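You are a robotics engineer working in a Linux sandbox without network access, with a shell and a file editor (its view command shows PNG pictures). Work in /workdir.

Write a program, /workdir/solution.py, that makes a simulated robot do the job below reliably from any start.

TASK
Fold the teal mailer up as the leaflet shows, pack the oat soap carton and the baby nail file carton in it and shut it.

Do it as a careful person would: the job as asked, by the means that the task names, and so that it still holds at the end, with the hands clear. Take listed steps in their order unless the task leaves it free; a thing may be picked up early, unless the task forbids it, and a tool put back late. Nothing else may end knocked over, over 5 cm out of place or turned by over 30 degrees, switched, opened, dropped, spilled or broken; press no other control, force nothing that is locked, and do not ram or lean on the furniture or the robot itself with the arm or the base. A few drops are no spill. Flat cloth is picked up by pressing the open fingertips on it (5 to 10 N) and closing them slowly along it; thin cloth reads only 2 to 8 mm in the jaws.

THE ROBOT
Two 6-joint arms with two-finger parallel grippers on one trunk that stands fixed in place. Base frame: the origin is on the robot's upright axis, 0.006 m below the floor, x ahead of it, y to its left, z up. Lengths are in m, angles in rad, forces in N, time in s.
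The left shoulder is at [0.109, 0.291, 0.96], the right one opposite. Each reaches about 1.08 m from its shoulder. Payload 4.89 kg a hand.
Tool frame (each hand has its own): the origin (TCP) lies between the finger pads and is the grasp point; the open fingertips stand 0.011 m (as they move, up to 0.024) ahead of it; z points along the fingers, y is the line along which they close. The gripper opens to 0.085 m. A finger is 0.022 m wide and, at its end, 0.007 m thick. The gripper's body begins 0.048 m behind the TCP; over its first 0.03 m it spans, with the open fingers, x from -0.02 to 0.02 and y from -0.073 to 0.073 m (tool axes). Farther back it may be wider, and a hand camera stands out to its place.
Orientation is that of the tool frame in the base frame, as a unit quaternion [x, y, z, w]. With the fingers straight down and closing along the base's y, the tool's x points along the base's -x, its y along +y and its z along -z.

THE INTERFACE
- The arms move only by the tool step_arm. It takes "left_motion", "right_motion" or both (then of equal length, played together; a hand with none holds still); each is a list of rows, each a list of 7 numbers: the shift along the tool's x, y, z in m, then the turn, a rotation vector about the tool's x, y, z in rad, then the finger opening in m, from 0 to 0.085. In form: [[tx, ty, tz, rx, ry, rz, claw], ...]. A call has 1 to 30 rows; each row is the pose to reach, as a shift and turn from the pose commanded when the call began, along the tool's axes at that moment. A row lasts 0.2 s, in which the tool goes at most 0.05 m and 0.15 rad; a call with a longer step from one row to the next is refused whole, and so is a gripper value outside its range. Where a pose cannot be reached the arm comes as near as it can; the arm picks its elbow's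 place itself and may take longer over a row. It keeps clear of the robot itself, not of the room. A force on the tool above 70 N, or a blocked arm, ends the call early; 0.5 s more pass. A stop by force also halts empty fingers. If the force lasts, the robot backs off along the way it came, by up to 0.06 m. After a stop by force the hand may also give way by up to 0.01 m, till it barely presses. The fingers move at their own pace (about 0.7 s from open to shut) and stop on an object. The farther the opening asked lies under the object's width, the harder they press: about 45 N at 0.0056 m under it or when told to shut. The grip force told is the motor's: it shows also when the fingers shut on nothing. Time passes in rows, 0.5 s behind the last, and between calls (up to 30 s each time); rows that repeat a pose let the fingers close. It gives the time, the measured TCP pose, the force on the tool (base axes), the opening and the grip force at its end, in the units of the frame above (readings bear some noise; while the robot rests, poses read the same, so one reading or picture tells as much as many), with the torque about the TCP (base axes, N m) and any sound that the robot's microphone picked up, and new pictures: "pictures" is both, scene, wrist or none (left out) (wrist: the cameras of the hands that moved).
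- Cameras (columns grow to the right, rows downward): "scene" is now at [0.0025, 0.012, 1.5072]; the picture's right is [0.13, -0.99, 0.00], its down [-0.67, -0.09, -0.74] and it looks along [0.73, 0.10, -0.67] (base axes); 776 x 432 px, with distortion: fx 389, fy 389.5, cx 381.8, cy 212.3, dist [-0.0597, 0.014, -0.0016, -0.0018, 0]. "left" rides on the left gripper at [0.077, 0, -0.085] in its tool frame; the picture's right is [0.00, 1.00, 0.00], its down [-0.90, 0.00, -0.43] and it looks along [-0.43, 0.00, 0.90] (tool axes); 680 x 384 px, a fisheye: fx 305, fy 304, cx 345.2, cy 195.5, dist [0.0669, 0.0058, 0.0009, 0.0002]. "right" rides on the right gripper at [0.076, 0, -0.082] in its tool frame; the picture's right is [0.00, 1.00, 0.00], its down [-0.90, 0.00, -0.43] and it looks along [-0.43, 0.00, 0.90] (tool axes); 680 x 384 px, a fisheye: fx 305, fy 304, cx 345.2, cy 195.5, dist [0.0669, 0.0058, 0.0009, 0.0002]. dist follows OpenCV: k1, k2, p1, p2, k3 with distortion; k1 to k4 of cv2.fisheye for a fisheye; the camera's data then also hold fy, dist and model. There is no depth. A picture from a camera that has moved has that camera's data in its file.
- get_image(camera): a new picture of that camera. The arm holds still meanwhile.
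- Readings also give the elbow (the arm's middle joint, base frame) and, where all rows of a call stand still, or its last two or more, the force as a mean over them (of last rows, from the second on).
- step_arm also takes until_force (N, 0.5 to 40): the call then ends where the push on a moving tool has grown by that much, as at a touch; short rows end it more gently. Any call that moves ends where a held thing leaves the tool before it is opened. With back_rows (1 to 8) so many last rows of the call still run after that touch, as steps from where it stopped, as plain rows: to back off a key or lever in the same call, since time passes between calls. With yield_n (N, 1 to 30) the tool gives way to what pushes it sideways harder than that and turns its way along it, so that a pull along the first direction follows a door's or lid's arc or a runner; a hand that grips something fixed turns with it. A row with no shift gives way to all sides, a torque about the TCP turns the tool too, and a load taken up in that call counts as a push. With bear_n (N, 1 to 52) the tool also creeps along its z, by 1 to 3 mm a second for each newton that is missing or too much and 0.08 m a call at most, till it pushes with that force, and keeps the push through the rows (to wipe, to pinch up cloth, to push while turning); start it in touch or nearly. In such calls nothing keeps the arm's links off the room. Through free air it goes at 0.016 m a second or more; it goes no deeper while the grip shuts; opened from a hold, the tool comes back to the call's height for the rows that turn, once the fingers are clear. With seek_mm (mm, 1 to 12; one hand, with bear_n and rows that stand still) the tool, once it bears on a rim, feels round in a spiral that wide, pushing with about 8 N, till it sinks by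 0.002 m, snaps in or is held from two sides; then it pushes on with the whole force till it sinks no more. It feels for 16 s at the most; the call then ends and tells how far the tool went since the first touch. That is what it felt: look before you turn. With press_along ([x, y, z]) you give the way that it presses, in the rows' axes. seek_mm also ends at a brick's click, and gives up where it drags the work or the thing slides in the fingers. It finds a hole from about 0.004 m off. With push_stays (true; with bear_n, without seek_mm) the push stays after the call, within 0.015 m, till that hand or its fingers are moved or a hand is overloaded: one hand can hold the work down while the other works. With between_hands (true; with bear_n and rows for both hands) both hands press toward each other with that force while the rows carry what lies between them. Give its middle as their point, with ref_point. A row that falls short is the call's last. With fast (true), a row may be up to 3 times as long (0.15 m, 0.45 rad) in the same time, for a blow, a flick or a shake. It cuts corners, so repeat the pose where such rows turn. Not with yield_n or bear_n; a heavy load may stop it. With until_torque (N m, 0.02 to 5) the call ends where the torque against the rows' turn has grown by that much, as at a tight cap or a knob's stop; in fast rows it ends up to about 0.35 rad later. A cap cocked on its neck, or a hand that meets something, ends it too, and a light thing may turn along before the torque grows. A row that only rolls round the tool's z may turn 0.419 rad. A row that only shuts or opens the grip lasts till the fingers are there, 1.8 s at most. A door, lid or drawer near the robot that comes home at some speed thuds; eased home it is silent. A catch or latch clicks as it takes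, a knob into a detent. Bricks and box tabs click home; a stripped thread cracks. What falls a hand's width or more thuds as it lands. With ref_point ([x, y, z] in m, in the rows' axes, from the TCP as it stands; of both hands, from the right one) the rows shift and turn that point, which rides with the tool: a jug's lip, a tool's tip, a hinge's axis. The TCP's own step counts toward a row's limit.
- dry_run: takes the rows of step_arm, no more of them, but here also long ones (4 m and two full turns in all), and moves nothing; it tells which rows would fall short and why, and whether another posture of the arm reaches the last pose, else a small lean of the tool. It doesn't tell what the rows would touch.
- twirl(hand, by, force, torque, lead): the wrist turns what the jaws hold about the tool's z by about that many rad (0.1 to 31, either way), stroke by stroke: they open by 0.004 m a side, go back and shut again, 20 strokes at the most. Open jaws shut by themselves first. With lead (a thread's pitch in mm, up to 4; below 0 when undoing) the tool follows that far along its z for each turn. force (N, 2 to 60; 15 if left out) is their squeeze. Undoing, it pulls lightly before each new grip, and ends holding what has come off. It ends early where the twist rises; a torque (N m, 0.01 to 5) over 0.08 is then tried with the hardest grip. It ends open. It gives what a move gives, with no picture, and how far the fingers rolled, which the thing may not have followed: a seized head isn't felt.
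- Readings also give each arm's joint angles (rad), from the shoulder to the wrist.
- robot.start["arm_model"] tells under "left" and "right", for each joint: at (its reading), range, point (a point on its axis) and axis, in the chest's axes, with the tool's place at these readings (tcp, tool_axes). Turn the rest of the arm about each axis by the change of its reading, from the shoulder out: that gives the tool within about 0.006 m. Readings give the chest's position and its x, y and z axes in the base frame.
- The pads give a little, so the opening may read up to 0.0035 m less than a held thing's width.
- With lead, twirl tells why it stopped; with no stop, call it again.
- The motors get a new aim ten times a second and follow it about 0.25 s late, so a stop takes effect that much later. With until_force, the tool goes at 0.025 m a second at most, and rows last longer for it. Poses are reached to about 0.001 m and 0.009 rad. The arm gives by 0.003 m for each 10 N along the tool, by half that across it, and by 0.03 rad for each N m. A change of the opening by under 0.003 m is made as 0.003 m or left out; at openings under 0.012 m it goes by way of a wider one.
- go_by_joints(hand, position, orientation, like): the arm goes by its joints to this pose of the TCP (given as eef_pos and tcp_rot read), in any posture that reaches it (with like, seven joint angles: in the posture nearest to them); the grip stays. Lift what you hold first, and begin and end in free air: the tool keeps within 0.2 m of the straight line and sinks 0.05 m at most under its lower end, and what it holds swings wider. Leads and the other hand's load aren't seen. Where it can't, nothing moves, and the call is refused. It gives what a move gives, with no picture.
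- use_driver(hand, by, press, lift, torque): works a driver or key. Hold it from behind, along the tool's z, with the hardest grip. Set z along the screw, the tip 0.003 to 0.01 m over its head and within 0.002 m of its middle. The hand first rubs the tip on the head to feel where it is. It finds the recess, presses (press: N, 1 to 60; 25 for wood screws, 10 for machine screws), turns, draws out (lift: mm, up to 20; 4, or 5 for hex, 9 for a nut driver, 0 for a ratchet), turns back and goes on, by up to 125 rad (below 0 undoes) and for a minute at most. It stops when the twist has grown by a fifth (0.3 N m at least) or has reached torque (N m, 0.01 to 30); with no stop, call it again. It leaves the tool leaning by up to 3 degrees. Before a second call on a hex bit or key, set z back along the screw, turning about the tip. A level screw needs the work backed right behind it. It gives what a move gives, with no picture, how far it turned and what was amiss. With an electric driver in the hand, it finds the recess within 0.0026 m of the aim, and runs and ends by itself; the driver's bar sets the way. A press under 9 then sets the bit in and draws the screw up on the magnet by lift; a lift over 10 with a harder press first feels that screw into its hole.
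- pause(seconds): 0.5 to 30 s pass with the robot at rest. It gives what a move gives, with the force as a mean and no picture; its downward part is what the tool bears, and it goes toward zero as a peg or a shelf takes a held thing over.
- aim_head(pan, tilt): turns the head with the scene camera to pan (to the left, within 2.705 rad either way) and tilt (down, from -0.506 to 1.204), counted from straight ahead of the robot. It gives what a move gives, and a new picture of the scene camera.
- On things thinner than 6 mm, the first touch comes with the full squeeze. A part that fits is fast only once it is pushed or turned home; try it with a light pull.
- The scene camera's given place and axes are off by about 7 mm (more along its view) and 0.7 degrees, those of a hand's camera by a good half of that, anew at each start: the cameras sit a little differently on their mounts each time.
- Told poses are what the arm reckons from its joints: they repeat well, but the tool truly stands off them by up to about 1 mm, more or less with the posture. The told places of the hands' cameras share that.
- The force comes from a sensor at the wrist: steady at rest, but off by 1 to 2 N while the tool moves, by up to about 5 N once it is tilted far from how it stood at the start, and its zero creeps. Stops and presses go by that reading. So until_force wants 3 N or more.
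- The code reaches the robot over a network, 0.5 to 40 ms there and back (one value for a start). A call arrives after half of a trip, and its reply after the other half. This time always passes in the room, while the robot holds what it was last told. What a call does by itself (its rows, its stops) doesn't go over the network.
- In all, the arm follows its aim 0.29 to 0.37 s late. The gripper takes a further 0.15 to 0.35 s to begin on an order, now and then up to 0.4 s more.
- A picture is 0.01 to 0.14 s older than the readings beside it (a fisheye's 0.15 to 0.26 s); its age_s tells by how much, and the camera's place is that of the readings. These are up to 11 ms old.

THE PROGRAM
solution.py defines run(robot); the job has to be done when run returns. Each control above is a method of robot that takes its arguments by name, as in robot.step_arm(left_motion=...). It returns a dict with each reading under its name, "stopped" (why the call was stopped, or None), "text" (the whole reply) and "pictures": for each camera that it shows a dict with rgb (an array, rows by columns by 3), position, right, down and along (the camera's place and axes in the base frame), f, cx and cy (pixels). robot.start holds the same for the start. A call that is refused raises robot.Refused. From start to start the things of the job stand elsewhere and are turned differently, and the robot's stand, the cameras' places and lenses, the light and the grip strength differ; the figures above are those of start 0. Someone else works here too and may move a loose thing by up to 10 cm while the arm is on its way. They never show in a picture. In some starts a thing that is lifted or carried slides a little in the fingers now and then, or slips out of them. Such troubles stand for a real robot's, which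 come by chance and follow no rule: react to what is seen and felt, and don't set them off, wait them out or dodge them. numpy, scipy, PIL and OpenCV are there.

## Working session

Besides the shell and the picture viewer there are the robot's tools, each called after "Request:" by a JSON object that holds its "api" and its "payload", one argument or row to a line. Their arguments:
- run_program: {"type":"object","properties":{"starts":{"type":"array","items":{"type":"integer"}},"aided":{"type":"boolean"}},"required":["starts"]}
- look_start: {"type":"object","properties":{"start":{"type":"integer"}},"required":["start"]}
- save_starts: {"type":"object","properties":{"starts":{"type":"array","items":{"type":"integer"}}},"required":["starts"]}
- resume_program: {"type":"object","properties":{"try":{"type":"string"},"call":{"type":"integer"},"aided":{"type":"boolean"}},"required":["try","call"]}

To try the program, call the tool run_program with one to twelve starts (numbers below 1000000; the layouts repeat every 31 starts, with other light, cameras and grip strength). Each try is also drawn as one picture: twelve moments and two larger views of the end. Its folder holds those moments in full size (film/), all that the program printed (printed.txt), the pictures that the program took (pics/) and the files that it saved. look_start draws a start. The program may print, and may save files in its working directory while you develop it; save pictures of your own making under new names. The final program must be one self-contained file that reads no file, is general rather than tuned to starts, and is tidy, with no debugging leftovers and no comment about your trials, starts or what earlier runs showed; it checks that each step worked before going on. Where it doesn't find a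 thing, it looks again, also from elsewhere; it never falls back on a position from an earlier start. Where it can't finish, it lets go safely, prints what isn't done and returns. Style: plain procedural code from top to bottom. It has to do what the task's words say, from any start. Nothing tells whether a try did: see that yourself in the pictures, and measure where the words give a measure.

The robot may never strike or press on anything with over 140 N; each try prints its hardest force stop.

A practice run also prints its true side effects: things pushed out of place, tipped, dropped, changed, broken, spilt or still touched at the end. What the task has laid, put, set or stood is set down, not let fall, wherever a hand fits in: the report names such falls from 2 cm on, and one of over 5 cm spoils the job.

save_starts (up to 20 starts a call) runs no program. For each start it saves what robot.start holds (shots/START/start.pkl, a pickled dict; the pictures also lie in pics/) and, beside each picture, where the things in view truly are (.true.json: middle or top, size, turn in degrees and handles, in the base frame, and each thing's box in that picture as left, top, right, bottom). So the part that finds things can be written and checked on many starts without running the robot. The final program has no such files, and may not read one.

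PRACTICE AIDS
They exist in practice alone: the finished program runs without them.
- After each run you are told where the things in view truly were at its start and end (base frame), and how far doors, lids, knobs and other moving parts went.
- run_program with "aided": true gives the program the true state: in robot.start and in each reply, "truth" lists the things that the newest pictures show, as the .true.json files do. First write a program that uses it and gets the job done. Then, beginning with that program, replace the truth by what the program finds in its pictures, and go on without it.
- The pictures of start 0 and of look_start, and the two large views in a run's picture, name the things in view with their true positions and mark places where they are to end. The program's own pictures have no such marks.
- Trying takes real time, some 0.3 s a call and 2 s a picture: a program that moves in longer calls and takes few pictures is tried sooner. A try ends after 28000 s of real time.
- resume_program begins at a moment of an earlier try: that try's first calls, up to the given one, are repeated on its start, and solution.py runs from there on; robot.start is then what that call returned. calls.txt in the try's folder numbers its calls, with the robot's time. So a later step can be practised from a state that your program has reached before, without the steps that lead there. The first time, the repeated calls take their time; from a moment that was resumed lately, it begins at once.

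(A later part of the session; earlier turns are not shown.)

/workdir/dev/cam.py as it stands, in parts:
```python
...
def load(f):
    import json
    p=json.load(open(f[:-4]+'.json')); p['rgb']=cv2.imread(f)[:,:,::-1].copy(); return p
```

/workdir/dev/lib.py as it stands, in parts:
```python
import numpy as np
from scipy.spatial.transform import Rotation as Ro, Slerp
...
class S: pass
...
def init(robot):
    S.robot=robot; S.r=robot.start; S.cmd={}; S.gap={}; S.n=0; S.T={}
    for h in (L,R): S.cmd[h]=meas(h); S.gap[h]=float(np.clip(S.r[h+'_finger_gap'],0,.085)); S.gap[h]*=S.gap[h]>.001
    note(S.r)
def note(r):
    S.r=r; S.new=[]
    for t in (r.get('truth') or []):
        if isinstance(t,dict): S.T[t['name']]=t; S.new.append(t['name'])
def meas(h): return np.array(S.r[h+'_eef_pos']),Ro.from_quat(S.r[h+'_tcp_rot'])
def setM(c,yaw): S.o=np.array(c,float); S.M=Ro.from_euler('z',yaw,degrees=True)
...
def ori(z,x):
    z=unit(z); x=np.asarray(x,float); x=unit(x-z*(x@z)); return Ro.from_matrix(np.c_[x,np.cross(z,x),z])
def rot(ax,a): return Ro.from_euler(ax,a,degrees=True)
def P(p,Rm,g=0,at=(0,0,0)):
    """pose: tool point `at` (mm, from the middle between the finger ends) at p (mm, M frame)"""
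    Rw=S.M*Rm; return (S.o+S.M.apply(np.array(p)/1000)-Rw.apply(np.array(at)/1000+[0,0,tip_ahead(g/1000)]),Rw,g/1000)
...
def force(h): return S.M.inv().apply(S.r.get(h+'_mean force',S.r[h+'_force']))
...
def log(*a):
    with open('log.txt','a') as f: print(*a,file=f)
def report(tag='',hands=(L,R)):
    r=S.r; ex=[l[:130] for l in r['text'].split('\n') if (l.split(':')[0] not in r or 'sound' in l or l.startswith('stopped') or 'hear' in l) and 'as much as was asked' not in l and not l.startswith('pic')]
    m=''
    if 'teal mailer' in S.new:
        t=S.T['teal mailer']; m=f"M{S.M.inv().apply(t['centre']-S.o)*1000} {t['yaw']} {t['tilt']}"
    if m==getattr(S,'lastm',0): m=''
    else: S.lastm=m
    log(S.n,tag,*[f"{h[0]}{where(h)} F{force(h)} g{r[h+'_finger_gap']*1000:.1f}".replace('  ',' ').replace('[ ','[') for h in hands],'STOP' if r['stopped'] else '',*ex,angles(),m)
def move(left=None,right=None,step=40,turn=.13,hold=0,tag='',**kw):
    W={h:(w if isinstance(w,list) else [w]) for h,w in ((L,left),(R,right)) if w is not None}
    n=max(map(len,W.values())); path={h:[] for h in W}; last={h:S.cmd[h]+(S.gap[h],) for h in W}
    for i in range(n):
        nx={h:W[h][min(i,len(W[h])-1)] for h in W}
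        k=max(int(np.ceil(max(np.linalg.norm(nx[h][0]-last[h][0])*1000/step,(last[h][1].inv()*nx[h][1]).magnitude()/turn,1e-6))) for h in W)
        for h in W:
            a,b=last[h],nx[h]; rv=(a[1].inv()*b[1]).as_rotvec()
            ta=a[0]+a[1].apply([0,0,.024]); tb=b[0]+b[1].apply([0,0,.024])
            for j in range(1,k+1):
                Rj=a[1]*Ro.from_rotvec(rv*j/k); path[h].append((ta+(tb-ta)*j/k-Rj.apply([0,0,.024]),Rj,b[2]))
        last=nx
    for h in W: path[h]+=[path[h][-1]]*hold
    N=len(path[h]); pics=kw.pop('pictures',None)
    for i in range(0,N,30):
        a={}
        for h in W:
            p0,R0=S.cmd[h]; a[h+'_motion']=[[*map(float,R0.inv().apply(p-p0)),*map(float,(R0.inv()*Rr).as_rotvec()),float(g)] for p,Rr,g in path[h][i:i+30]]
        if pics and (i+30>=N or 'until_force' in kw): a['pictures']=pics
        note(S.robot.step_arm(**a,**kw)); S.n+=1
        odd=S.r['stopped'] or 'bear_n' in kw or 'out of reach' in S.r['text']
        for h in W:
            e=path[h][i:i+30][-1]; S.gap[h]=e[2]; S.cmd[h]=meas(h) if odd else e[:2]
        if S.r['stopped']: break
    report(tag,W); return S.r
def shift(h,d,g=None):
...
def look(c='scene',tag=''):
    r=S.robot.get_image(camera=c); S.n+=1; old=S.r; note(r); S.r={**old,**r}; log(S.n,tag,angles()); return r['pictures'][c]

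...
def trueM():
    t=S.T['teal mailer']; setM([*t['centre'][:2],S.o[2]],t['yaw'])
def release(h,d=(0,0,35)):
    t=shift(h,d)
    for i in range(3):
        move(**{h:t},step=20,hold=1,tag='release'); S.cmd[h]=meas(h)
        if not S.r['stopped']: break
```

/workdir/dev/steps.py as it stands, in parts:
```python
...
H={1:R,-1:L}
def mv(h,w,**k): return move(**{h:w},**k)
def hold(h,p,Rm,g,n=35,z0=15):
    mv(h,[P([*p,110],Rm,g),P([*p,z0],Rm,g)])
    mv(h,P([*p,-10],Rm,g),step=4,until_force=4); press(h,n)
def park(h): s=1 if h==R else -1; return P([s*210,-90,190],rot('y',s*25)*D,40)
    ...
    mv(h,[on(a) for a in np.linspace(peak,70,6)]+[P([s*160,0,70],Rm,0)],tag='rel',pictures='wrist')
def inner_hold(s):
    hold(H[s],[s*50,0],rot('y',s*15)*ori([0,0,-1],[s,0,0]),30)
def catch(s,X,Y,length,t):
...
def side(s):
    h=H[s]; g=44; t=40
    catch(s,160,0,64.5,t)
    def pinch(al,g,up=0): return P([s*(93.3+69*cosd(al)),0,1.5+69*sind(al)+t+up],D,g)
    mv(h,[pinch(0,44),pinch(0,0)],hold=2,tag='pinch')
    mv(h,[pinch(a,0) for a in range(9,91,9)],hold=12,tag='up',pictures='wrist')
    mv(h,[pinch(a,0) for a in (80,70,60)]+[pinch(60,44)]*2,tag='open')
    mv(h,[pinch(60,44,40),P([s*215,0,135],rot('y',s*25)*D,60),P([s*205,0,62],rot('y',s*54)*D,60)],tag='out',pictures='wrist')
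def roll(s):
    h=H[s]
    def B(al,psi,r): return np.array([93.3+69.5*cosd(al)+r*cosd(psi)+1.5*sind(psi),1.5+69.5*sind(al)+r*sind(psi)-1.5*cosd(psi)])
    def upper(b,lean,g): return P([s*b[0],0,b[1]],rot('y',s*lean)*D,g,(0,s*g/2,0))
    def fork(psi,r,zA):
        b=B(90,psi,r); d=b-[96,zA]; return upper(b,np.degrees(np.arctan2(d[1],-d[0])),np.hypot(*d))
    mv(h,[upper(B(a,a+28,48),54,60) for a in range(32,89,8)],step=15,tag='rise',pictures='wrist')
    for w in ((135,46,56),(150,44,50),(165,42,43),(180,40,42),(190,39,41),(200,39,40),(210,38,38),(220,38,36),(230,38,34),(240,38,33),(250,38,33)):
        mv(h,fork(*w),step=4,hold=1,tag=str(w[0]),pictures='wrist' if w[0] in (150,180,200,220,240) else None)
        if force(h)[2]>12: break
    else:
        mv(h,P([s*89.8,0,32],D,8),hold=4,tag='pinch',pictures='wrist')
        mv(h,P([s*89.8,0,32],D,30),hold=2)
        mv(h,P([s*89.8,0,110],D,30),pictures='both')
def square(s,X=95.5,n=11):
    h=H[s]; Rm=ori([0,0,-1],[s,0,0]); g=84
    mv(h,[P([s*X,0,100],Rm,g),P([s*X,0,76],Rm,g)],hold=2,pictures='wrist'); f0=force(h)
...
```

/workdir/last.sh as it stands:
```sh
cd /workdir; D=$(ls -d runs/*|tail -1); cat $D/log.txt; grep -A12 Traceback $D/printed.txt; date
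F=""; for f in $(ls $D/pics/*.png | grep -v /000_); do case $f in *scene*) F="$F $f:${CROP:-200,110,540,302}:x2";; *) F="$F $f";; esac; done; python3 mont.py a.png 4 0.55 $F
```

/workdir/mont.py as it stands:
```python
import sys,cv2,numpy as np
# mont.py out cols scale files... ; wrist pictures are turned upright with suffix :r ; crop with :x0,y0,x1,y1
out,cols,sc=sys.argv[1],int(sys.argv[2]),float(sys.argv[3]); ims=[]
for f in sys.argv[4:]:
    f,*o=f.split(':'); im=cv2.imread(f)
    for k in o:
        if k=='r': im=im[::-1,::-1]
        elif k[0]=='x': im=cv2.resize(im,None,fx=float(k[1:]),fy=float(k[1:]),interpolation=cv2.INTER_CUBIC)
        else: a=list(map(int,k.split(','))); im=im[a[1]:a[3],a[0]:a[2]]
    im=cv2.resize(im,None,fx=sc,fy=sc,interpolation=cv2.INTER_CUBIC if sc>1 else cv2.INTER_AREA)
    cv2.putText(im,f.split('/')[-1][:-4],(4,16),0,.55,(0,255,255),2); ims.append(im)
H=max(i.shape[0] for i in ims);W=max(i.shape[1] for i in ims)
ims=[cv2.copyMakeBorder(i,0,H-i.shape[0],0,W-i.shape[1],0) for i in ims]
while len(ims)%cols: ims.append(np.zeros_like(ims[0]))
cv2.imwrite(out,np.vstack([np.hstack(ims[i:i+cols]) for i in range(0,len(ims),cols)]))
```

View /workdir/a.png

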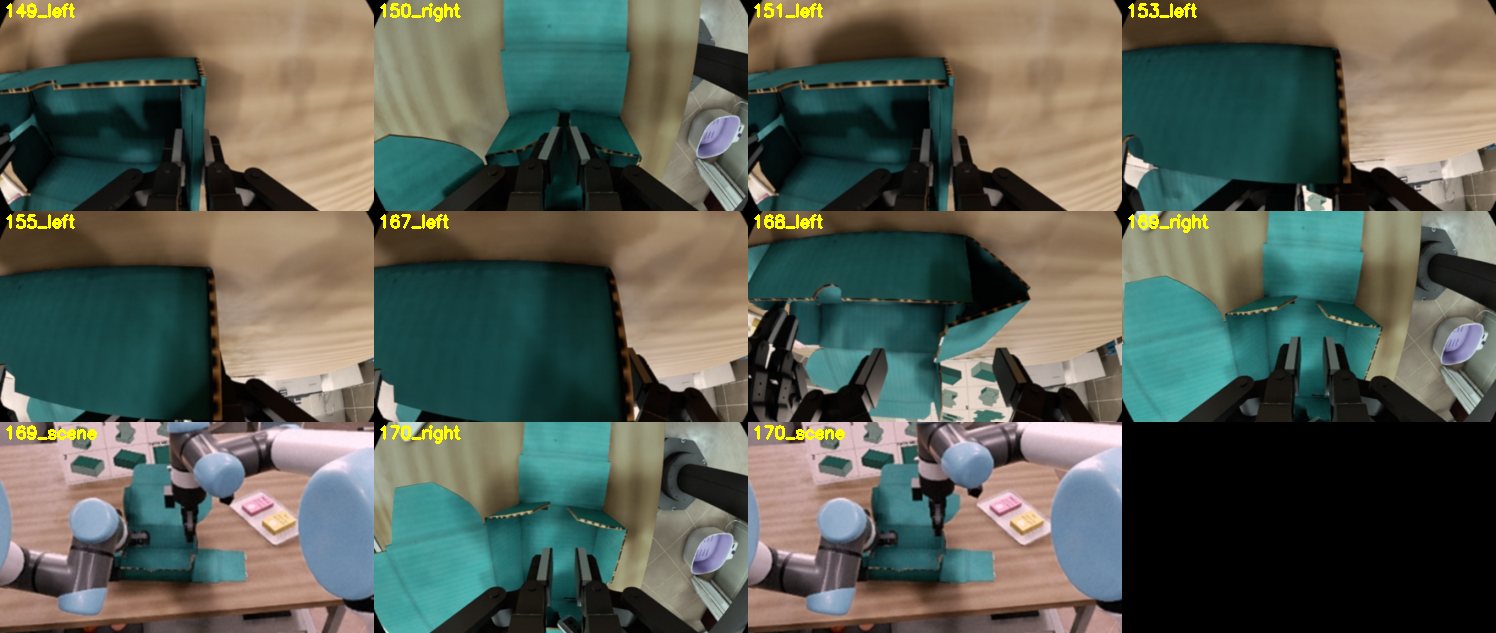

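View /workdir/start0/pics/000_scene.png

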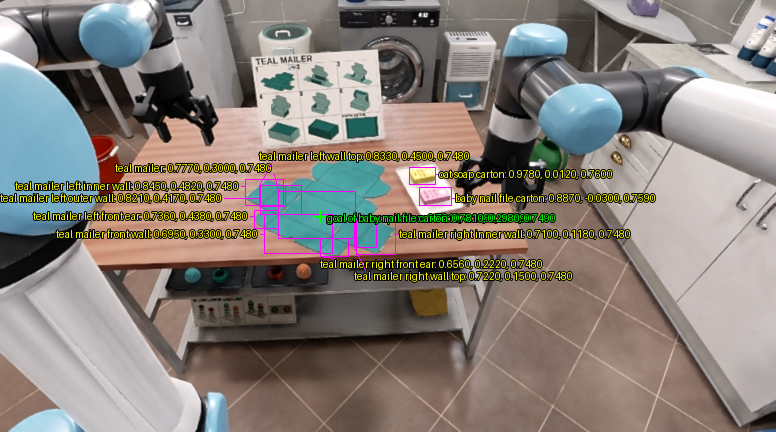

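```bash
cd /workdir && cat runs/025_start17/log.txt | cut -c1-170; echo; cat runs/026_start17/log.txt | cut -c1-170; echo; cat runs/027_start17/log.txt | cut -c1-170; python3 -c "
import json
t=json.load(open('shots/17/pics/000_scene.true.json'))['things']
for x in t:
    if 'left' in x['name'] or x['name']=='teal mailer' or 'lid' in x['name'] or 'tuck' in x['name']: print({k:v for k,v in x.items() if k!='box'})
"
```

```text
1  bw=60 fw=69 lbe=84 lfe=84 liw=28 low=46 rbe=82 rfe=83
2  bw=60 fw=69 lbe=84 lfe=84 liw=28 low=46 rbe=82 rfe=83
3 release r[50.6 -2.1 24. ] F[0.4 1.9 -0.2] g30.0 STOP stopped in row 3 (right hand): the held thing left the tool; the commanded pose is now the measured one bw=60 fw=69
4 release r[50.9 -1. 41.4] F[0.2 1.3 -0.5] g30.0  bw=60 fw=69 lbe=84 lfe=84 liw=28 low=46 l=-25 rbe=82 rfe=83 
5  r[50.7 -0.6 96.6] F[0.6 1.4 -0.3] g30.0  bw=60 fw=69 lbe=84 lfe=84 liw=28 low=46 l=-25 rbe=82 rfe=83 
6  r[95.2 0.3 75.7] F[-0.5 0.4 0.3] g83.9  bw=60 fw=69 lfe=84 liw=28 low=46 rbe=82 rfe=83 
7  r[94.8 1. 67.8] F[-0.7 -0.4 2.2] g83.9 STOP bw=60 fw=69 lfe=84 liw=28 low=46 rbe=82 rfe=83 
8 sq r[95.5 -0.4 66.9] F[-0.8 0.1 5.1] g84.2  bw=62 fw=69 lfe=84 liw=28 low=46 rbe=81 rfe=83 
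9 sq r[95.7 -0.2 65. ] F[0.7 -0.1 6.6] g77.6  bw=68 fw=75 lbe=84 liw=28 low=46 rbe=81 rfe=82 
10 sq r[95.4 -0.7 62.9] F[0.8 0. 6.5] g71.0  bw=74 fw=80 lbe=84 liw=28 low=46 rbe=81 rfe=83 
11 sq r[95.2 -0.2 61.3] F[0.8 0. 6.3] g65.9  bw=77 fw=84 lbe=84 liw=28 low=46 rbe=81 rfe=84 
12 sq r[95.9 -0.7 59.2] F[0.7 0.2 6.4] g57.3  bw=82 fw=88 lbe=84 liw=28 low=45 rbe=80 rfe=83 
13 sq r[95.7 -0.2 57.8] F[0.8 -0.3 7.5] g53.4  bw=84 fw=91 lbe=84 liw=28 low=44 rbe=80 rfe=83 
14 sq r[95.4 0. 55.7] F[0.6 -0.6 7. ] g47.6  bw=87 fw=89 lbe=84 liw=28 low=44 rbe=80 rfe=83 
15 sq r[95.4 -0. 53.6] F[0.5 0. 7.2] g41.0  bw=89 fw=92 liw=28 low=43 l=-25 rbe=81 rfe=84 
16 sq r[95.7 -0.7 52. ] F[0.8 -0.6 8.1] g35.9  bw=91 fw=90 liw=28 low=43 l=-26 rbe=80 rfe=83 
17 sq r[95.6 -0.8 49.3] F[0.1 -0.1 9.1] g30.4  bw=92 fw=91 liw=28 low=43 l=-26 rbe=81 rfe=83 
18 sq r[95.4 -0.6 46.6] F[0.8 0.5 10.4] g25.0  bw=92 fw=92 liw=28 low=43 l=-26 rbe=80 rfe=83 
19 sq r[95.2 -1.2 45.4] F[1.3 -0.8 13. ] g17.9  bw=91 fw=92 lbe=87 liw=28 low=43 rbe=81 rfe=83 
20  bw=91 fw=92 lbe=87 liw=28 low=43 l=-26 rbe=81 rfe=83
21 rise l[-94.4 -0.1 90.8] F[-3.  1. -0.3] g60.1  bw=91 fw=92 lbe=89 lfe=89 liw=31 llw=114 low=86 lwt=2 rbe=81 rfe=84 M[0. 0. 3.] -91.0 0
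22 135 l[-79.6  0.  80.6] F[-2.1 2.2 0.8] g60.1  bw=91 fw=92 lbe=89 lfe=90 liw=43 llw=141 low=89 lwt=4 rbe=81 rfe=84 M[0. 0. 2.] -91.0 0
23 150 l[-76.1  0.2 72.8] F[-2.  1.8 1.5] g60.1  bw=91 fw=92 lbe=89 lfe=90 liw=57 llw=152 low=87 lwt=7 rbe=81 rfe=84 
24 165 l[-74.8  0.  63.9] F[-1.6 -1.6 2.7] g58.5  bw=91 fw=92 lbe=89 lfe=90 liw=69 llw=156 low=87 lwt=9 rbe=81 rfe=84 
25 180 l[-74.9  0.  57.7] F[-0.9 0.4 1.1] g52.6 STOP stopped in row 3 (left hand): the held thing left the tool; the commanded pose is now the measured one bw=89 fw=91 lb
26 190 l[-75.  0.3 53.1] F[-0.3 0.1 1.1] g48.8  bw=89 fw=91 lbe=89 lfe=90 liw=90 llw=85 low=89 lwt=12 rbe=81 rfe=84 
27 200 l[-76.6 -0.  48.9] F[-0.3 0.4 1.4] g44.1  bw=89 fw=91 lbe=89 lfe=89 liw=101 llw=85 low=88 lwt=11 rbe=81 rfe=84 
28 210 l[-77.7  0.  45.1] F[0.1 0.7 1.3] g39.4  bw=89 fw=91 lbe=89 lfe=90 liw=111 llw=85 low=89 lwt=10 rbe=81 rfe=84 
29 220 l[-79.4  0.7 42.1] F[-0.1 1.3 2. ] g35.1  bw=89 fw=91 lbe=89 lfe=89 liw=120 llw=85 low=88 lwt=10 rbe=81 rfe=84 
30 230 l[-81.1  0.4 37.9] F[-0.  0.6 1.6] g29.6  bw=89 fw=91 lbe=89 lfe=89 liw=131 llw=85 low=88 lwt=10 rbe=81 rfe=84 
31 240 l[-84.1  0.4 35.6] F[0.6 0.5 1.5] g23.8  bw=89 fw=91 lbe=90 lfe=90 liw=140 llw=85 low=90 lwt=10 rbe=79 rfe=82 M[-1. -0.  2.] -91.0 0
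32 250 l[-87.1  0.2 35.2] F[0.7 0. 2.6] g19.9  bw=89 fw=91 lbe=90 lfe=90 liw=138 llw=89 low=90 lwt=19 rbe=78 rfe=80 M[-3.  -0.1  2. ] -91.0 0
33 pinch l[-91.6  0.2 33.3] F[-1.8 -0.3 4.7] g11.7  fw=91 lbe=90 lfe=90 liw=127 llw=106 low=90 lwt=48 rbe=78 rfe=80 
34  l[-89.6 -0.3 31.2] F[1.3 0.5 0.3] g30.4  fw=91 lbe=90 lfe=90 liw=121 llw=108 low=89 lwt=35 rbe=78 rfe=80 
35  l[-89.7  0.4 109.4] F[-0.1 0.6 -0.2] g30.4  lbe=88 lfe=88 liw=98 llw=86 low=79 lwt=24 rbe=66 rfe=72 row=18 M[-20.   -0.3  30. ] -92.0 18

1  fw=91 lbe=90 lfe=90 liw=126 llw=106 low=90 lwt=48 rbe=78 rfe=80
2  fw=91 lbe=90 lfe=90 liw=126 llw=106 low=90 lwt=48 rbe=78 rfe=80
20.9
3  l[-89.1  0.1 33.1] F[-3.5 -2.8 14.4] g10.5  fw=91 lbe=90 lfe=90 liw=124 llw=104 low=90 lwt=52 rbe=78 rfe=80 M[0. 0. 2.] -91.0 0
16.6
4  l[-89.6  0.3 31.5] F[-6.8 -4.4 19.5] g9.4  fw=91 lbe=90 lfe=90 liw=121 llw=102 low=90 lwt=58 rbe=78 rfe=80 
10.3
5  l[-89.7  1.2 28. ] F[-5.9 -0.7 18.1] g9.4  fw=91 lbe=90 lfe=90 liw=120 llw=102 low=90 lwt=60 rbe=78 rfe=80 
9.6
6  l[-89.8  1.7 25.7] F[-5.9 -1.7 18.8] g9.4  bw=89 lbe=90 lfe=90 liw=119 llw=103 low=90 lwt=60 rbe=78 rfe=80 
8.9
7  l[-89.8  1.9 22.9] F[-5.9 -1.2 19. ] g9.4  bw=89 lbe=90 lfe=90 liw=119 llw=103 low=90 lwt=60 rbe=78 rfe=80 
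10.2
8  l[-89.1  1.3 22.6] F[-3.9 -0.2 10.6] g9.4  bw=89 lbe=90 lfe=90 liw=119 llw=104 low=90 lwt=61 rbe=78 rfe=81 M[ 1. -1.  2.] -91.0 0
46.9
9  l[-89.1  0.9 23. ] F[1. 0.4 0.1] g19.9  bw=89 lbe=90 lfe=90 liw=119 llw=105 low=90 lwt=52 rbe=78 rfe=81 
10  l[-88.1  0.7 17.9] F[0.5 0.6 1.4] g49.9  bw=89 fw=91 lbe=89 lfe=89 liw=110 low=88 lwt=45 rbe=78 rfe=81 

1  bw=89 fw=91 liw=126 llw=106 low=90 lwt=48 rbe=78 rfe=80
2  bw=89 fw=91 lfe=90 liw=126 llw=106 low=90 lwt=48 rbe=78 rfe=80
3  l[-89.6  0.3 32.2] F[-4.5 -3. 15.2] g9.7  bw=89 fw=91 lfe=90 liw=121 llw=102 low=90 lwt=58 rbe=78 rfe=80 M[0. 0. 2.] -91.0 0
4  l[-79.6 -25.2 30.7] F[1.6 1.7 0.1] g40.6  bw=90 fw=92 lfe=89 liw=108 llw=98 low=87 lwt=35 rbe=75 rfe=79 M[-1.9 -5.   2. ] -89.0 0
5  l[-83.6 -25.5 77.7] F[-0.  1.5 -0.7] g40.6  fw=92 lfe=89 liw=87 llw=85 low=77 lwt=30 rbe=78 rfe=82 row=6 M[-2.9 -5.1 12. ] -89.0 6
6  l[-87.6 -15.4 74. ] F[-1.5 -0.2 0.2] g9.4  fw=91 lfe=90 liw=133 llw=85 low=90 lwt=29 rbe=77 rfe=80 row=4 M[-3.  -0.1  9. ] -91.0 4
7  l[-87.4 -15.2 59.9] F[-0.  1.1 0.3] g9.4 STOP bw=89 fw=91 lfe=90 liw=131 llw=85 low=90 lwt=34 rbe=79 rfe=82 M[2. 0. 2.] -91.0 0
8  l[-87.8 -15.3 59.8] F[0.8 -1.7 8.7] g9.4  bw=89 fw=91 lfe=90 liw=131 llw=85 low=90 lwt=35 rbe=78 rfe=82 
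None
9  l[-88.1 -15.1 59.6] F[-1.1 -2.3 10.4] g9.4  bw=89 fw=91 lfe=90 liw=131 llw=85 low=90 lwt=36 rbe=78 rfe=82 M[1. 0. 2.] -91.0 0
None
10  l[-88.3 -14.7 59.5] F[-1.1 -3. 14.6] g9.4  bw=89 fw=91 lfe=90 liw=130 llw=85 low=90 lwt=36 rbe=78 rfe=81 
None
11  l[-88.4 -14.7 59.5] F[-0.3 -0. 17.3] g9.4  bw=89 fw=91 lfe=90 liw=130 llw=85 low=90 lwt=37 rbe=78 rfe=81 
None
12  l[-88.4 -14.7 59.4] F[-0.5 -1.7 21.3] g9.4  bw=89 fw=91 lfe=90 liw=130 llw=85 low=90 lwt=38 rbe=78 rfe=81 
None
13  l[-88.4 -14.7 59.3] F[-0.7 -1.3 22.9] g9.4  bw=89 fw=91 lfe=90 liw=129 llw=85 low=90 lwt=39 rbe=77 rfe=81 
None
14  l[-88.4 -14.7 59.1] F[-1.6 -4.3 33. ] g9.4  bw=89 fw=91 lfe=90 liw=129 llw=85 low=90 lwt=41 rbe=77 rfe=81 
None
15  l[-88.6 -14.7 58.9] F[-1.6 -5.9 32.2] g9.4  bw=89 fw=91 lfe=90 liw=128 llw=85 low=90 lwt=42 rbe=77 rfe=81 
None
16  l[-88.6 -14.7 58.8] F[-1.3 -5.8 34.5] g9.4  bw=89 fw=91 lfe=90 liw=128 llw=85 low=90 lwt=44 rbe=77 rfe=81 
None
17  l[-88.7 -14.7 58.6] F[-1.9 -7.2 39. ] g9.4  bw=89 fw=91 lfe=90 liw=127 llw=85 low=90 lwt=45 rbe=77 rfe=81 
None
18  l[-88.4 -24.8 88.8] F[0.3 2.9 -1.7] g9.7  bw=89 fw=91 liw=131 llw=85 low=90 lwt=34 rbe=71 rfe=78 row=8 M[-9.9 -8.2 18. ] -90.0 9
19  r[98.4 0.4 98.1] F[-0.3 0.2 -0.8] g16.4  bw=89 fw=91 liw=131 llw=85 low=90 lwt=35 l=-28 rbe=70 rfe=78 row=6 rwt=1 M[ -7.8 -10.1  19. ] -91.0 8
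20  r[98.5  0.1 118.1] F[-0.6 0.3 0.1] g16.4  bw=89 fw=91 liw=131 llw=85 low=90 lwt=35 l=-28 rbe=70 rfe=78 row=5 rwt=1 M[ -7.8 -10.1  20. ] -91.0 8
{'name': 'teal mailer', 'centre': [0.696, 0.079, 0.747], 'size': [0.186, 0.113, 0.003], 'yaw': -92.0, 'tilt': 0, 'foot_top_z': [0.745, 0.748]}
{'name': 'teal mailer left inner wall', 'centre': [0.702, 0.273, 0.747], 'handles': [[0.703, 0.296, 0.747]], 'moves': 'turns', 'axis': [1.0, -0.03, 0.0], 'pivot': [0.701, 0.242, 0.747], 'now': -0.0, 'shut_open': [90.0, 0.0]}
{'name': 'teal mailer left wall top', 'centre': [0.701, 0.238, 0.747], 'moves': 'turns', 'axis': [1.0, -0.03, 0.0], 'pivot': [0.701, 0.235, 0.747], 'now': -0.0, 'shut_open': [90.0, 0.0]}
{'name': 'teal mailer left outer wall', 'centre': [0.7, 0.204, 0.747], 'moves': 'turns', 'axis': [1.0, -0.03, 0.0], 'pivot': [0.699, 0.172, 0.747], 'now': 0.0, 'shut_open': [90.0, 0.0]}
{'name': 'teal mailer left front ear', 'centre': [0.613, 0.196, 0.747], 'handles': [[0.618, 0.216, 0.747]], 'moves': 'turns', 'axis': [1.0, -0.03, 0.0], 'pivot': [0.61, 0.171, 0.747], 'now': -0.0, 'shut_open': [90.0, 0.0]}
{'name': 'teal mailer left back ear', 'centre': [0.786, 0.191, 0.747], 'handles': [[0.783, 0.21, 0.747]], 'moves': 'turns', 'axis': [1.0, -0.03, 0.0], 'pivot': [0.788, 0.166, 0.747], 'now': 0.0, 'shut_open': [90.0, 0.0]}
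{'name': 'teal mailer left lid wing', 'centre': [0.874, 0.178, 0.747], 'handles': [[0.886, 0.201, 0.747]], 'moves': 'turns', 'axis': [1.0, -0.03, 0.0], 'pivot': [0.871, 0.155, 0.747], 'now': 0.0, 'shut_open': [90.0, 0.0]}
```

```bash
cd /workdir && cat > solution.py <<'EOF'
import sys; sys.path.insert(0,'/workdir/dev')
from steps import *
def run(robot):
    init(robot); S.gap[R]=.018; S.gap[L]=.008
    setM([0.696,0.079,0.745],-92); look('right'); look('left'); trueM()
    release(R,(0,0,50)); inner_hold(1)
    T=rot('x',38)*D
    def go(w,**k):
        for i in range(3):
            mv(L,w,**k)
            if not S.r['stopped']: break
    go([P([-89,0,32],D,15)]*3)
    go(P([-89,38,28],T,15),step=10,pictures='wrist')
    go(P([-90,38,28],T,10.5),hold=4)
    z=26
    for i in range(22):
        z-=2.5; go(P([-90,38,z],T,10.5)); log(S.r['left_finger_force'],S.M.inv().apply(S.r['left_torque']).round(2).tolist())
        if force(L)[2]>57: break
    go([P([-90,38,z],T,10.5)]*15,pictures='both')
    go([P([-90,38,25],T,10.5)]*2); go([P([-90,38,25],T,20)]*3); go([P([-75,38,25],T,60)]*3,pictures='wrist')
    go(P([-75,0,90],T,60),pictures='both')
EOF
```

```text
(no output)
```

Request:
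{"api": "resume_program", "payload": {
  "try": "025_start17",
  "call": 111,
  "aided": true
}}

```text
start 17: the program ran to its end; ended at 277 s after 30 calls; force stops 0; side effects: gift box is still touched; picture: runs/029_start17/film.png
truly, at the start (base frame, m): teal mailer middle [0.696, 0.079, 0.747], turned -92.0 degrees; oat soap carton middle [0.836, -0.267, 0.759], turned 30.0 degrees; teal mailer inside top [0.7, 0.079, 0.748], turned -92.0 degrees; baby nail file carton middle [0.916, -0.221, 0.758], turned 30.0 degrees; teal mailer left inner wall middle [0.702, 0.273, 0.747], turned to -0.0 degrees (shut 90.0, open 0.0); teal mailer left wall top middle [0.701, 0.238, 0.747], turned to -0.0 degrees (shut 90.0, open 0.0); teal mailer left outer wall middle [0.7, 0.204, 0.747], turned to 0.0 degrees (shut 90.0, open 0.0); teal mailer left front ear middle [0.613, 0.196, 0.747], turned to -0.0 degrees (shut 90.0, open 0.0); teal mailer left back ear middle [0.786, 0.191, 0.747], turned to 0.0 degrees (shut 90.0, open 0.0); teal mailer front wall middle [0.608, 0.081, 0.747], turned to -0.0 degrees (shut 90.0, open 0.0); teal mailer right inner wall middle [0.69, -0.115, 0.747], turned to -0.0 degrees (shut 90.0, open 0.0); teal mailer right front ear middle [0.606, -0.034, 0.747], turned to -0.0 degrees (shut 90.0, open 0.0); teal mailer left lid wing middle [0.874, 0.178, 0.747], turned to 0.0 degrees (shut 90.0, open 0.0); teal mailer back wall middle [0.784, 0.076, 0.747], turned to -0.0 degrees (shut 90.0, open 0.0); teal mailer right wall top middle [0.691, -0.081, 0.747], turned to -0.0 degrees (shut 90.0, open 0.0); teal mailer right outer wall middle [0.692, -0.046, 0.747], turned to 0.0 degrees (shut 90.0, open 0.0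)
truly, at the end (base frame, m): teal mailer middle [0.701, 0.08, 0.747], turned -92.0 degrees; oat soap carton middle [0.836, -0.267, 0.759], turned 30.0 degrees; teal mailer inside top [0.705, 0.08, 0.748], turned -92.0 degrees; teal mailer left wall top middle [0.703, 0.17, 0.81], turned to 91.7 degrees (shut 90.0, open 0.0); teal mailer right front ear middle [0.665, -0.013, 0.778], turned to 80.3 degrees (shut 90.0, open 0.0); teal mailer right back ear middle [0.732, -0.016, 0.778], turned to 77.5 degrees (shut 90.0, open 0.0); teal mailer left inner wall middle [0.703, 0.167, 0.779], turned to 87.6 degrees (shut 90.0, open 0.0); teal mailer left outer wall middle [0.704, 0.174, 0.779], turned to 89.5 degrees (shut 90.0, open 0.0); teal mailer left front ear middle [0.671, 0.171, 0.778], turned to 89.5 degrees (shut 90.0, open 0.0); teal mailer right outer wall middle [0.698, -0.045, 0.747], turned to 0.1 degrees (shut 90.0, open 0.0); teal mailer back wall middle [0.759, 0.079, 0.779], turned to 87.2 degrees (shut 90.0, open 0.0); teal mailer front wall middle [0.643, 0.082, 0.778], turned to 87.6 degrees (shut 90.0, open 0.0); teal mailer left lid wing middle [0.772, 0.162, 0.869], turned to 85.3 degrees (shut 90.0, open 0.0); teal mailer right wall top middle [0.697, -0.08, 0.747], turned to 0.0 degrees (shut 90.0, open 0.0); teal mailer lid middle [0.79, 0.078, 0.856], turned to -29.1 degrees (shut 90.0, open 0.0); teal mailer right lid wing middle [0.787, -0.027, 0.857], turned to 0.0 degrees (shut 90.0, open 0.0)
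truly, parts that move: teal mailer left inner wall turns from 90 (shut) to 0 (open) degrees: -0 at the start, -0 to 126.6 on the way, 87.6 at the end; teal mailer left wall top turns from 90 (shut) to 0 (open) degrees: -0 at the start, -0 to 91.7 on the way, 91.7 at the end; teal mailer left outer wall turns from 90 (shut) to 0 (open) degrees: 0 at the start, 0 to 90.5 on the way, 89.5 at the end; teal mailer left front ear turns from 90 (shut) to 0 (open) degrees: -0 at the start, -0 to 90.2 on the way, 89.5 at the end; teal mailer left back ear turns from 90 (shut) to 0 (open) degrees: 0 at the start, 0 to 0 on the way, 0 at the end; teal mailer front wall turns from 90 (shut) to 0 (open) degrees: -0 at the start, -0 to 91.1 on the way, 87.6 at the end; teal mailer right inner wall turns from 90 (shut) to 0 (open) degrees: -0 at the start, -0 to -0 on the way, 0 at the end; teal mailer right front ear turns from 90 (shut) to 0 (open) degrees: -0 at the start, -0 to 80.3 on the way, 80.3 at the end
```

```bash
cd /workdir && sh last.sh | cut -c1-200
```

```text
1  bw=89 fw=91 liw=126 llw=106 low=90 lwt=48 rbe=78 rfe=80
2  bw=89 fw=91 lfe=90 liw=126 llw=106 low=90 lwt=48 rbe=78 rfe=80
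3 release r[98.1 0. 95.2] F[-0.4 0.1 -0.1] g16.4  bw=89 fw=91 lfe=90 liw=124 llw=105 low=90 lwt=52 l=-30 rbe=78 rfe=80 M[2. 0. 2.] -91.0 0
4  r[49.8 0.2 15.3] F[-0.  2.  0.4] g30.4  bw=89 fw=91 lfe=90 liw=123 llw=104 low=90 lwt=55 rbe=78 rfe=80 
5  r[50.1 0.3 7.3] F[-0.2 1.4 1.9] g30.4 STOP bw=89 fw=91 lfe=90 liw=122 llw=104 low=90 lwt=57 rbe=78 rfe=80 
6 press r[49.8 0.6 6.7] F[3. -5.6 28.1] g31.6  bw=89 fw=91 lfe=90 liw=121 llw=104 low=90 lwt=58 rbe=78 rfe=80 
7  l[-86.9 -0.3 32.3] F[2.5 1.1 0.1] g15.2  bw=83 fw=84 lfe=90 liw=123 llw=86 low=90 lwt=49 rbe=78 rfe=80 
8  l[-87.3 36.3 28.4] F[4.1 -2.2 -0.2] g15.2  bw=83 fw=84 lfe=90 liw=124 llw=85 low=90 lwt=50 l=-29 rbe=78 rfe=80 M[2. 1. 2.] -92.0 0
9  l[-87.6 36.7 27.4] F[5.9 -1.9 -2.2] g10.9  bw=83 fw=84 lfe=90 liw=122 llw=85 low=90 lwt=56 l=-29 rbe=78 rfe=80 
10  l[-87.6 37.4 25.5] F[3.5 0.6 1.3] g10.5  bw=83 fw=84 lfe=90 liw=121 llw=85 low=90 lwt=57 l=-29 rbe=78 rfe=80 
1.2 [0.07, -0.06, -0.04]
11  l[-87.7 38.1 22.9] F[3.3 0.7 0.8] g10.5  bw=83 fw=84 lfe=90 liw=121 llw=85 low=90 lwt=58 l=-29 rbe=78 rfe=80 
1.0 [0.11, -0.03, -0.03]
12  l[-88.2 37.9 20.6] F[3.3 2. 1.1] g10.5  bw=83 fw=84 lfe=90 liw=121 llw=85 low=90 lwt=58 rbe=78 rfe=80 
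1.8 [0.1, -0.03, -0.05]
13  l[-88.1 37.9 19.2] F[4. 2.1 3.7] g10.5  bw=83 fw=84 lfe=90 liw=120 llw=85 low=90 lwt=59 rbe=78 rfe=80 
1.5 [-0.01, 0.03, 0.01]
14  l[-88.1 37.8 18.8] F[3.6 -0.9 7.9] g10.5  bw=83 fw=84 lfe=90 liw=119 llw=85 low=90 lwt=60 rbe=78 rfe=80 
0.9 [-0.15, 0.05, 0.04]
15  l[-88.4 37.6 17.9] F[3.1 -1.7 12.3] g10.5  bw=82 fw=82 lfe=90 liw=116 llw=85 low=90 lwt=64 rbe=78 rfe=80 
0.2 [-0.29, 0.04, 0.04]
16  l[-88.3 37.5 17.5] F[2.5 -1.7 17. ] g10.5  bw=82 fw=82 lfe=90 liw=114 llw=85 low=90 lwt=66 rbe=78 rfe=80 
1.0 [-0.52, 0.04, 0.07]
17  l[-88.3 37.5 17.2] F[3. -1.6 20.4] g10.5  bw=82 fw=82 lfe=90 liw=113 llw=85 low=90 lwt=67 rbe=78 rfe=80 
1.0 [-0.62, 0.04, 0.07]
18  l[-88.2 37.3 16.8] F[2.5 -2. 25.6] g10.5  bw=82 fw=82 lfe=90 liw=111 llw=85 low=90 lwt=69 rbe=78 rfe=80 
1.0 [-0.84, 0.01, 0.06]
19  l[-88.1 36.9 16.3] F[2.7 -1.2 29.2] g10.5  bw=82 fw=82 lfe=90 liw=109 llw=85 low=90 lwt=71 rbe=78 rfe=80 
0.6 [-1.04, 0.03, 0.08]
20  l[-87.8 37.  15.5] F[2.8 -1.5 33.8] g10.5  bw=83 fw=83 lfe=90 liw=104 llw=85 low=90 lwt=76 rbe=78 rfe=80 
0.3 [-1.2, 0.02, 0.1]
21  l[-87.7 36.7 15. ] F[2.3 -3.9 38.2] g10.5  heard: click, click bw=83 fw=83 lfe=90 liw=100 llw=85 low=90 lwt=80 rbe=78 rfe=80 
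0.0 [-1.33, 0.01, 0.1]
22  l[-87.6 36.6 14.5] F[2. -4. 42.9] g10.1  bw=83 fw=83 lfe=90 liw=96 llw=85 low=90 lwt=84 rbe=78 rfe=80 
0.1 [-1.49, 0.01, 0.1]
23  l[-87.7 36.7 14. ] F[1.7 -4.1 46.8] g10.1  bw=84 fw=84 lfe=90 liw=92 llw=85 low=90 lwt=88 rbe=78 rfe=80 
0.1 [-1.65, 0.05, 0.1]
24  l[-87.7 36.7 13.8] F[1.7 -4. 51.3] g10.1  bw=84 fw=84 lfe=90 liw=91 llw=85 low=90 lwt=89 rbe=78 rfe=80 
0.1 [-1.79, 0.08, 0.1]
25  l[-87.6 36.6 13.5] F[1.5 -4.1 57.5] g10.5  bw=84 fw=84 lfe=90 liw=90 llw=85 low=90 lwt=90 rbe=78 rfe=80 
0.7 [-2.0, 0.09, 0.09]
26  l[-87.6 36.8 13.1] F[1.7 -3.7 57.1] g10.5  bw=85 fw=85 lfe=90 liw=87 llw=85 low=90 l=-29 rbe=78 rfe=80 
27  l[-88.2 38.1 24.1] F[2.2 1.1 -4.5] g10.5  bw=87 fw=88 lfe=90 liw=87 llw=85 low=90 l=-29 rbe=78 rfe=80 
28  l[-89.2 38.8 25.1] F[0.1 1.7 -2.6] g20.3  bw=87 fw=88 lfe=90 liw=88 llw=85 low=90 l=-29 rbe=78 rfe=80 
29  l[-73.8 38.2 25. ] F[-0.2 1.8 -2.3] g60.5  bw=87 fw=88 lfe=90 liw=88 llw=85 low=90 l=-29 rbe=78 rfe=80 
30  l[-74.1 -0.3 90.2] F[0.3 1.8 -1.9] g60.5  bw=87 fw=88 lfe=90 liw=88 llw=85 low=90 lwt=92 l=-29 rbe=78 rfe=80 
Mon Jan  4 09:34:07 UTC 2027
```

View /workdir/a.png

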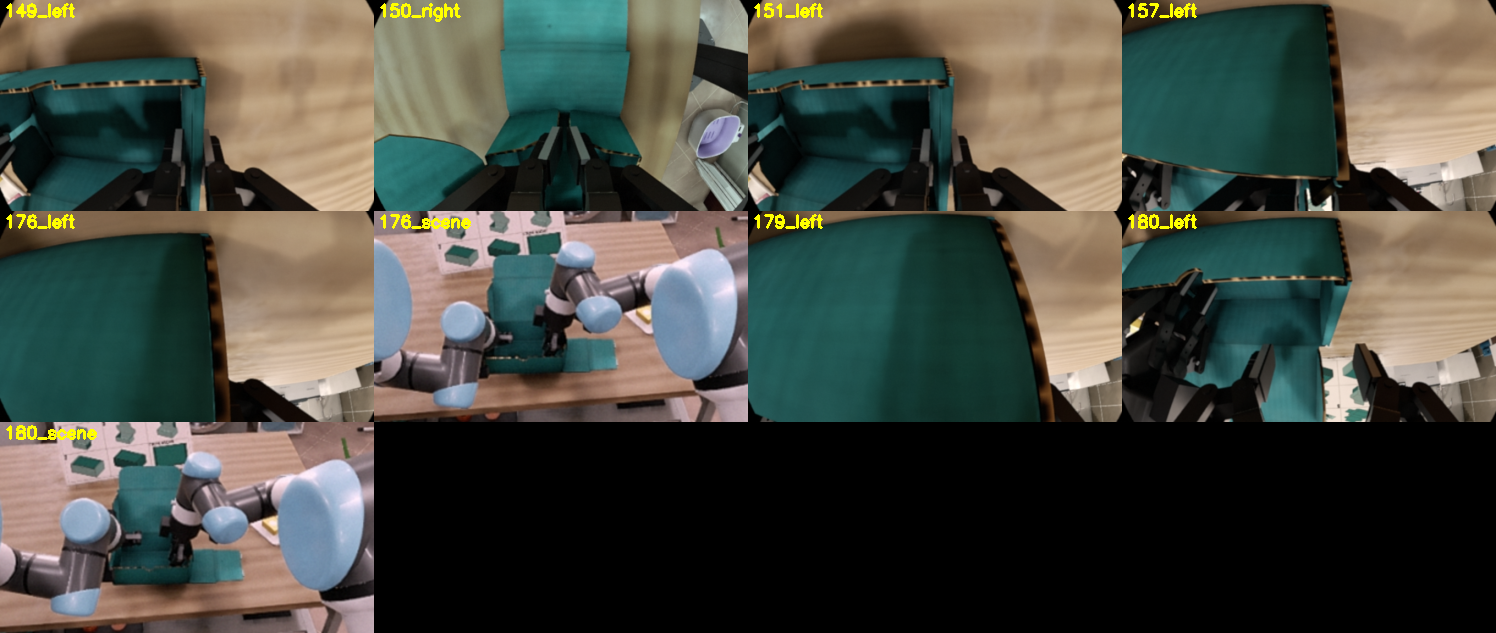

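```bash
cd /workdir && python3 - <<'EOF'
import re
s=open('dev/lib.py').read()
old=s[s.index("    for i in range(0,N,30):"):s.index("    report(tag,W); return S.r")]
new='''    i=0
    while i<N:
        a={}
        for h in W:
            p0,R0=S.cmd[h]; a[h+'_motion']=[[*map(float,R0.inv().apply(p-p0)),*map(float,(R0.inv()*Rr).as_rotvec()),float(g)] for p,Rr,g in path[h][i:i+30]]
        if pics and (i+30>=N or 'until_force' in kw): a['pictures']=pics
        note(S.robot.step_arm(**a,**kw)); S.n+=1
        odd=S.r['stopped'] or 'bear_n' in kw or 'out of reach' in S.r['text']
        for h in W:
            e=path[h][i:i+30][-1]; S.gap[h]=e[2]; S.cmd[h]=meas(h) if odd else e[:2]
        if S.r['stopped'] and 'left the tool' in S.r['text'] and not carry:
            k=int(re.search(r'in row (\\d+)',S.r['text']).group(1)) if 'in row' in S.r['text'] else 1
            log('  (left tool)',k); i+=max(0,k-2)
            for h in W: path[h].insert(i,((S.cmd[h][0]+path[h][i][0])/2,Ro.concatenate([S.cmd[h][1],path[h][i][1]]).mean(),path[h][i][2]))
            N+=1; continue
        if S.r['stopped']: break
        i+=30
'''
s=s.replace(old,new).replace("hold=0,tag='',**kw):","hold=0,tag='',carry=False,**kw):").replace("import numpy as np","import re, numpy as np")
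open('dev/lib.py','w').write(s)
s=open('dev/steps.py').read()
s=s.replace('''    else:
        mv(h,P([s*89.8,0,32],D,8),hold=4,tag='pinch',pictures='wrist')
        mv(h,P([s*89.8,0,32],D,30),hold=2)
        mv(h,P([s*89.8,0,110],D,30),pictures='both')
''','''    else:
        mv(h,P([s*89.8,0,32],D,9),hold=4,tag='pinch',pictures='wrist'); return True
def seat(s):
    h=H[s]; T=rot('x',38)*D
    mv(h,[P([s*89,0,32],D,15)]*3+[P([s*89,36,28],T,15)]+[P([s*89.8,36,28],T,10.5)]*4,step=10)
    mv(h,P([s*89.8,36,12],T,10.5),step=3); z=12
    for i in range(12):
        z-=4; mv(h,P([s*89.8,36,z],T,10.5))
        if force(h)[2]>55 or 'click' in S.r['text']: break
    mv(h,P([s*89.8,36,z-3],T,10.5),hold=3)
    mv(h,[P([s*89.8,36,25],T,10.5)]*2+[P([s*89.8,36,25],T,30)]*3+[P([s*89.8,0,90],T,30)],pictures='wrist')
''')
s=s.replace('''def inner_hold(s):
    hold(H[s],[s*50,0],rot('y',s*15)*ori([0,0,-1],[s,0,0]),30)''','''def inner_hold(s,X=50,lean=15):
    hold(H[s],[s*X,0],rot('y',s*lean)*ori([0,0,-1],[s,0,0]),30)''')
open('dev/steps.py','w').write(s)
EOF
cat > solution.py <<'EOF'
import sys; sys.path.insert(0,'/workdir/dev')
from steps import *
def run(robot):
    init(robot); S.gap[R]=.03
    setM([0.696,0.079,0.745],-92); look('right'); look('left'); trueM()
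    release(R); move(park(L),[P([50,0,110],D,30),park(R)])
    inner_hold(-1,35,10)
    side(1); trueM()
    if roll(1): seat(1)
    release(L); move([P([-35,0,110],D,30),park(L)],park(R),pictures='both')
EOF
```

```text
(no output)
```

Request:
{"api": "resume_program", "payload": {
  "try": "029_start17",
  "call": 141,
  "aided": true
}}

```text
start 17: the program ran to its end; ended at 369 s after 48 calls; force stops 0; side effects: none; picture: runs/030_start17/film.png
truly, at the start (base frame, m): teal mailer middle [0.696, 0.079, 0.747], turned -92.0 degrees; oat soap carton middle [0.836, -0.267, 0.759], turned 30.0 degrees; teal mailer inside top [0.7, 0.079, 0.748], turned -92.0 degrees; baby nail file carton middle [0.916, -0.221, 0.758], turned 30.0 degrees; teal mailer left inner wall middle [0.702, 0.273, 0.747], turned to -0.0 degrees (shut 90.0, open 0.0); teal mailer left wall top middle [0.701, 0.238, 0.747], turned to -0.0 degrees (shut 90.0, open 0.0); teal mailer left outer wall middle [0.7, 0.204, 0.747], turned to 0.0 degrees (shut 90.0, open 0.0); teal mailer left front ear middle [0.613, 0.196, 0.747], turned to -0.0 degrees (shut 90.0, open 0.0); teal mailer left back ear middle [0.786, 0.191, 0.747], turned to 0.0 degrees (shut 90.0, open 0.0); teal mailer front wall middle [0.608, 0.081, 0.747], turned to -0.0 degrees (shut 90.0, open 0.0); teal mailer right inner wall middle [0.69, -0.115, 0.747], turned to -0.0 degrees (shut 90.0, open 0.0); teal mailer right front ear middle [0.606, -0.034, 0.747], turned to -0.0 degrees (shut 90.0, open 0.0); teal mailer left lid wing middle [0.874, 0.178, 0.747], turned to 0.0 degrees (shut 90.0, open 0.0); teal mailer back wall middle [0.784, 0.076, 0.747], turned to -0.0 degrees (shut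 90.0, open 0.0); teal mailer right wall top middle [0.691, -0.081, 0.747], turned to -0.0 degrees (shut 90.0, open 0.0); teal mailer right outer wall middle [0.692, -0.046, 0.747], turned to 0.0 degrees (shut 90.0, open 0.0)
truly, at the end (base frame, m): teal mailer middle [0.704, 0.08, 0.747], turned -90.0 degrees; oat soap carton middle [0.836, -0.267, 0.759], turned 30.0 degrees; teal mailer inside top [0.708, 0.08, 0.748], turned -90.0 degrees; baby nail file carton middle [0.916, -0.221, 0.758], turned 30.0 degrees; teal mailer right wall top middle [0.705, -0.053, 0.8], turned to 37.2 degrees (shut 90.0, open 0.0); teal mailer right inner wall middle [0.705, -0.023, 0.81], turned to 78.1 degrees (shut 90.0, open 0.0); teal mailer left wall top middle [0.704, 0.17, 0.81], turned to 91.6 degrees (shut 90.0, open 0.0); teal mailer left lid wing middle [0.772, 0.165, 0.869], turned to 81.6 degrees (shut 90.0, open 0.0); teal mailer right front ear middle [0.672, -0.012, 0.778], turned to 85.1 degrees (shut 90.0, open 0.0); teal mailer right outer wall middle [0.705, -0.033, 0.772], turned to 51.6 degrees (shut 90.0, open 0.0); teal mailer left outer wall middle [0.704, 0.173, 0.779], turned to 89.5 degrees (shut 90.0, open 0.0); teal mailer right lid wing middle [0.792, -0.025, 0.857], turned to 0.0 degrees (shut 90.0, open 0.0); teal mailer left inner wall middle [0.704, 0.166, 0.779], turned to 87.7 degrees (shut 90.0, open 0.0); teal mailer right back ear middle [0.737, -0.012, 0.778], turned to 84.9 degrees (shut 90.0, open 0.0); teal mailer front wall middle [0.647, 0.079, 0.778], turned to 88.0 degrees (shut 90.0, open 0.0); teal mailer lid middle [0.792, 0.08, 0.857], turned to -29.0 degrees (shut 90.0, open 0.0)
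truly, parts that move: teal mailer left inner wall turns from 90 (shut) to 0 (open) degrees: -0 at the start, -0 to 126.6 on the way, 87.7 at the end; teal mailer left wall top turns from 90 (shut) to 0 (open) degrees: -0 at the start, -0 to 93.8 on the way, 91.6 at the end; teal mailer left outer wall turns from 90 (shut) to 0 (open) degrees: 0 at the start, 0 to 90.5 on the way, 89.5 at the end; teal mailer left front ear turns from 90 (shut) to 0 (open) degrees: -0 at the start, -0 to 90.2 on the way, 89.5 at the end; teal mailer left back ear turns from 90 (shut) to 0 (open) degrees: 0 at the start, 0 to 89.5 on the way, 89.5 at the end; teal mailer front wall turns from 90 (shut) to 0 (open) degrees: -0 at the start, -0 to 91.1 on the way, 88 at the end; teal mailer right inner wall turns from 90 (shut) to 0 (open) degrees: -0 at the start, -0 to 140.8 on the way, 78.1 at the end; teal mailer right front ear turns from 90 (shut) to 0 (open) degrees: -0 at the start, -0 to 90.1 on the way, 85.1 at the end
```

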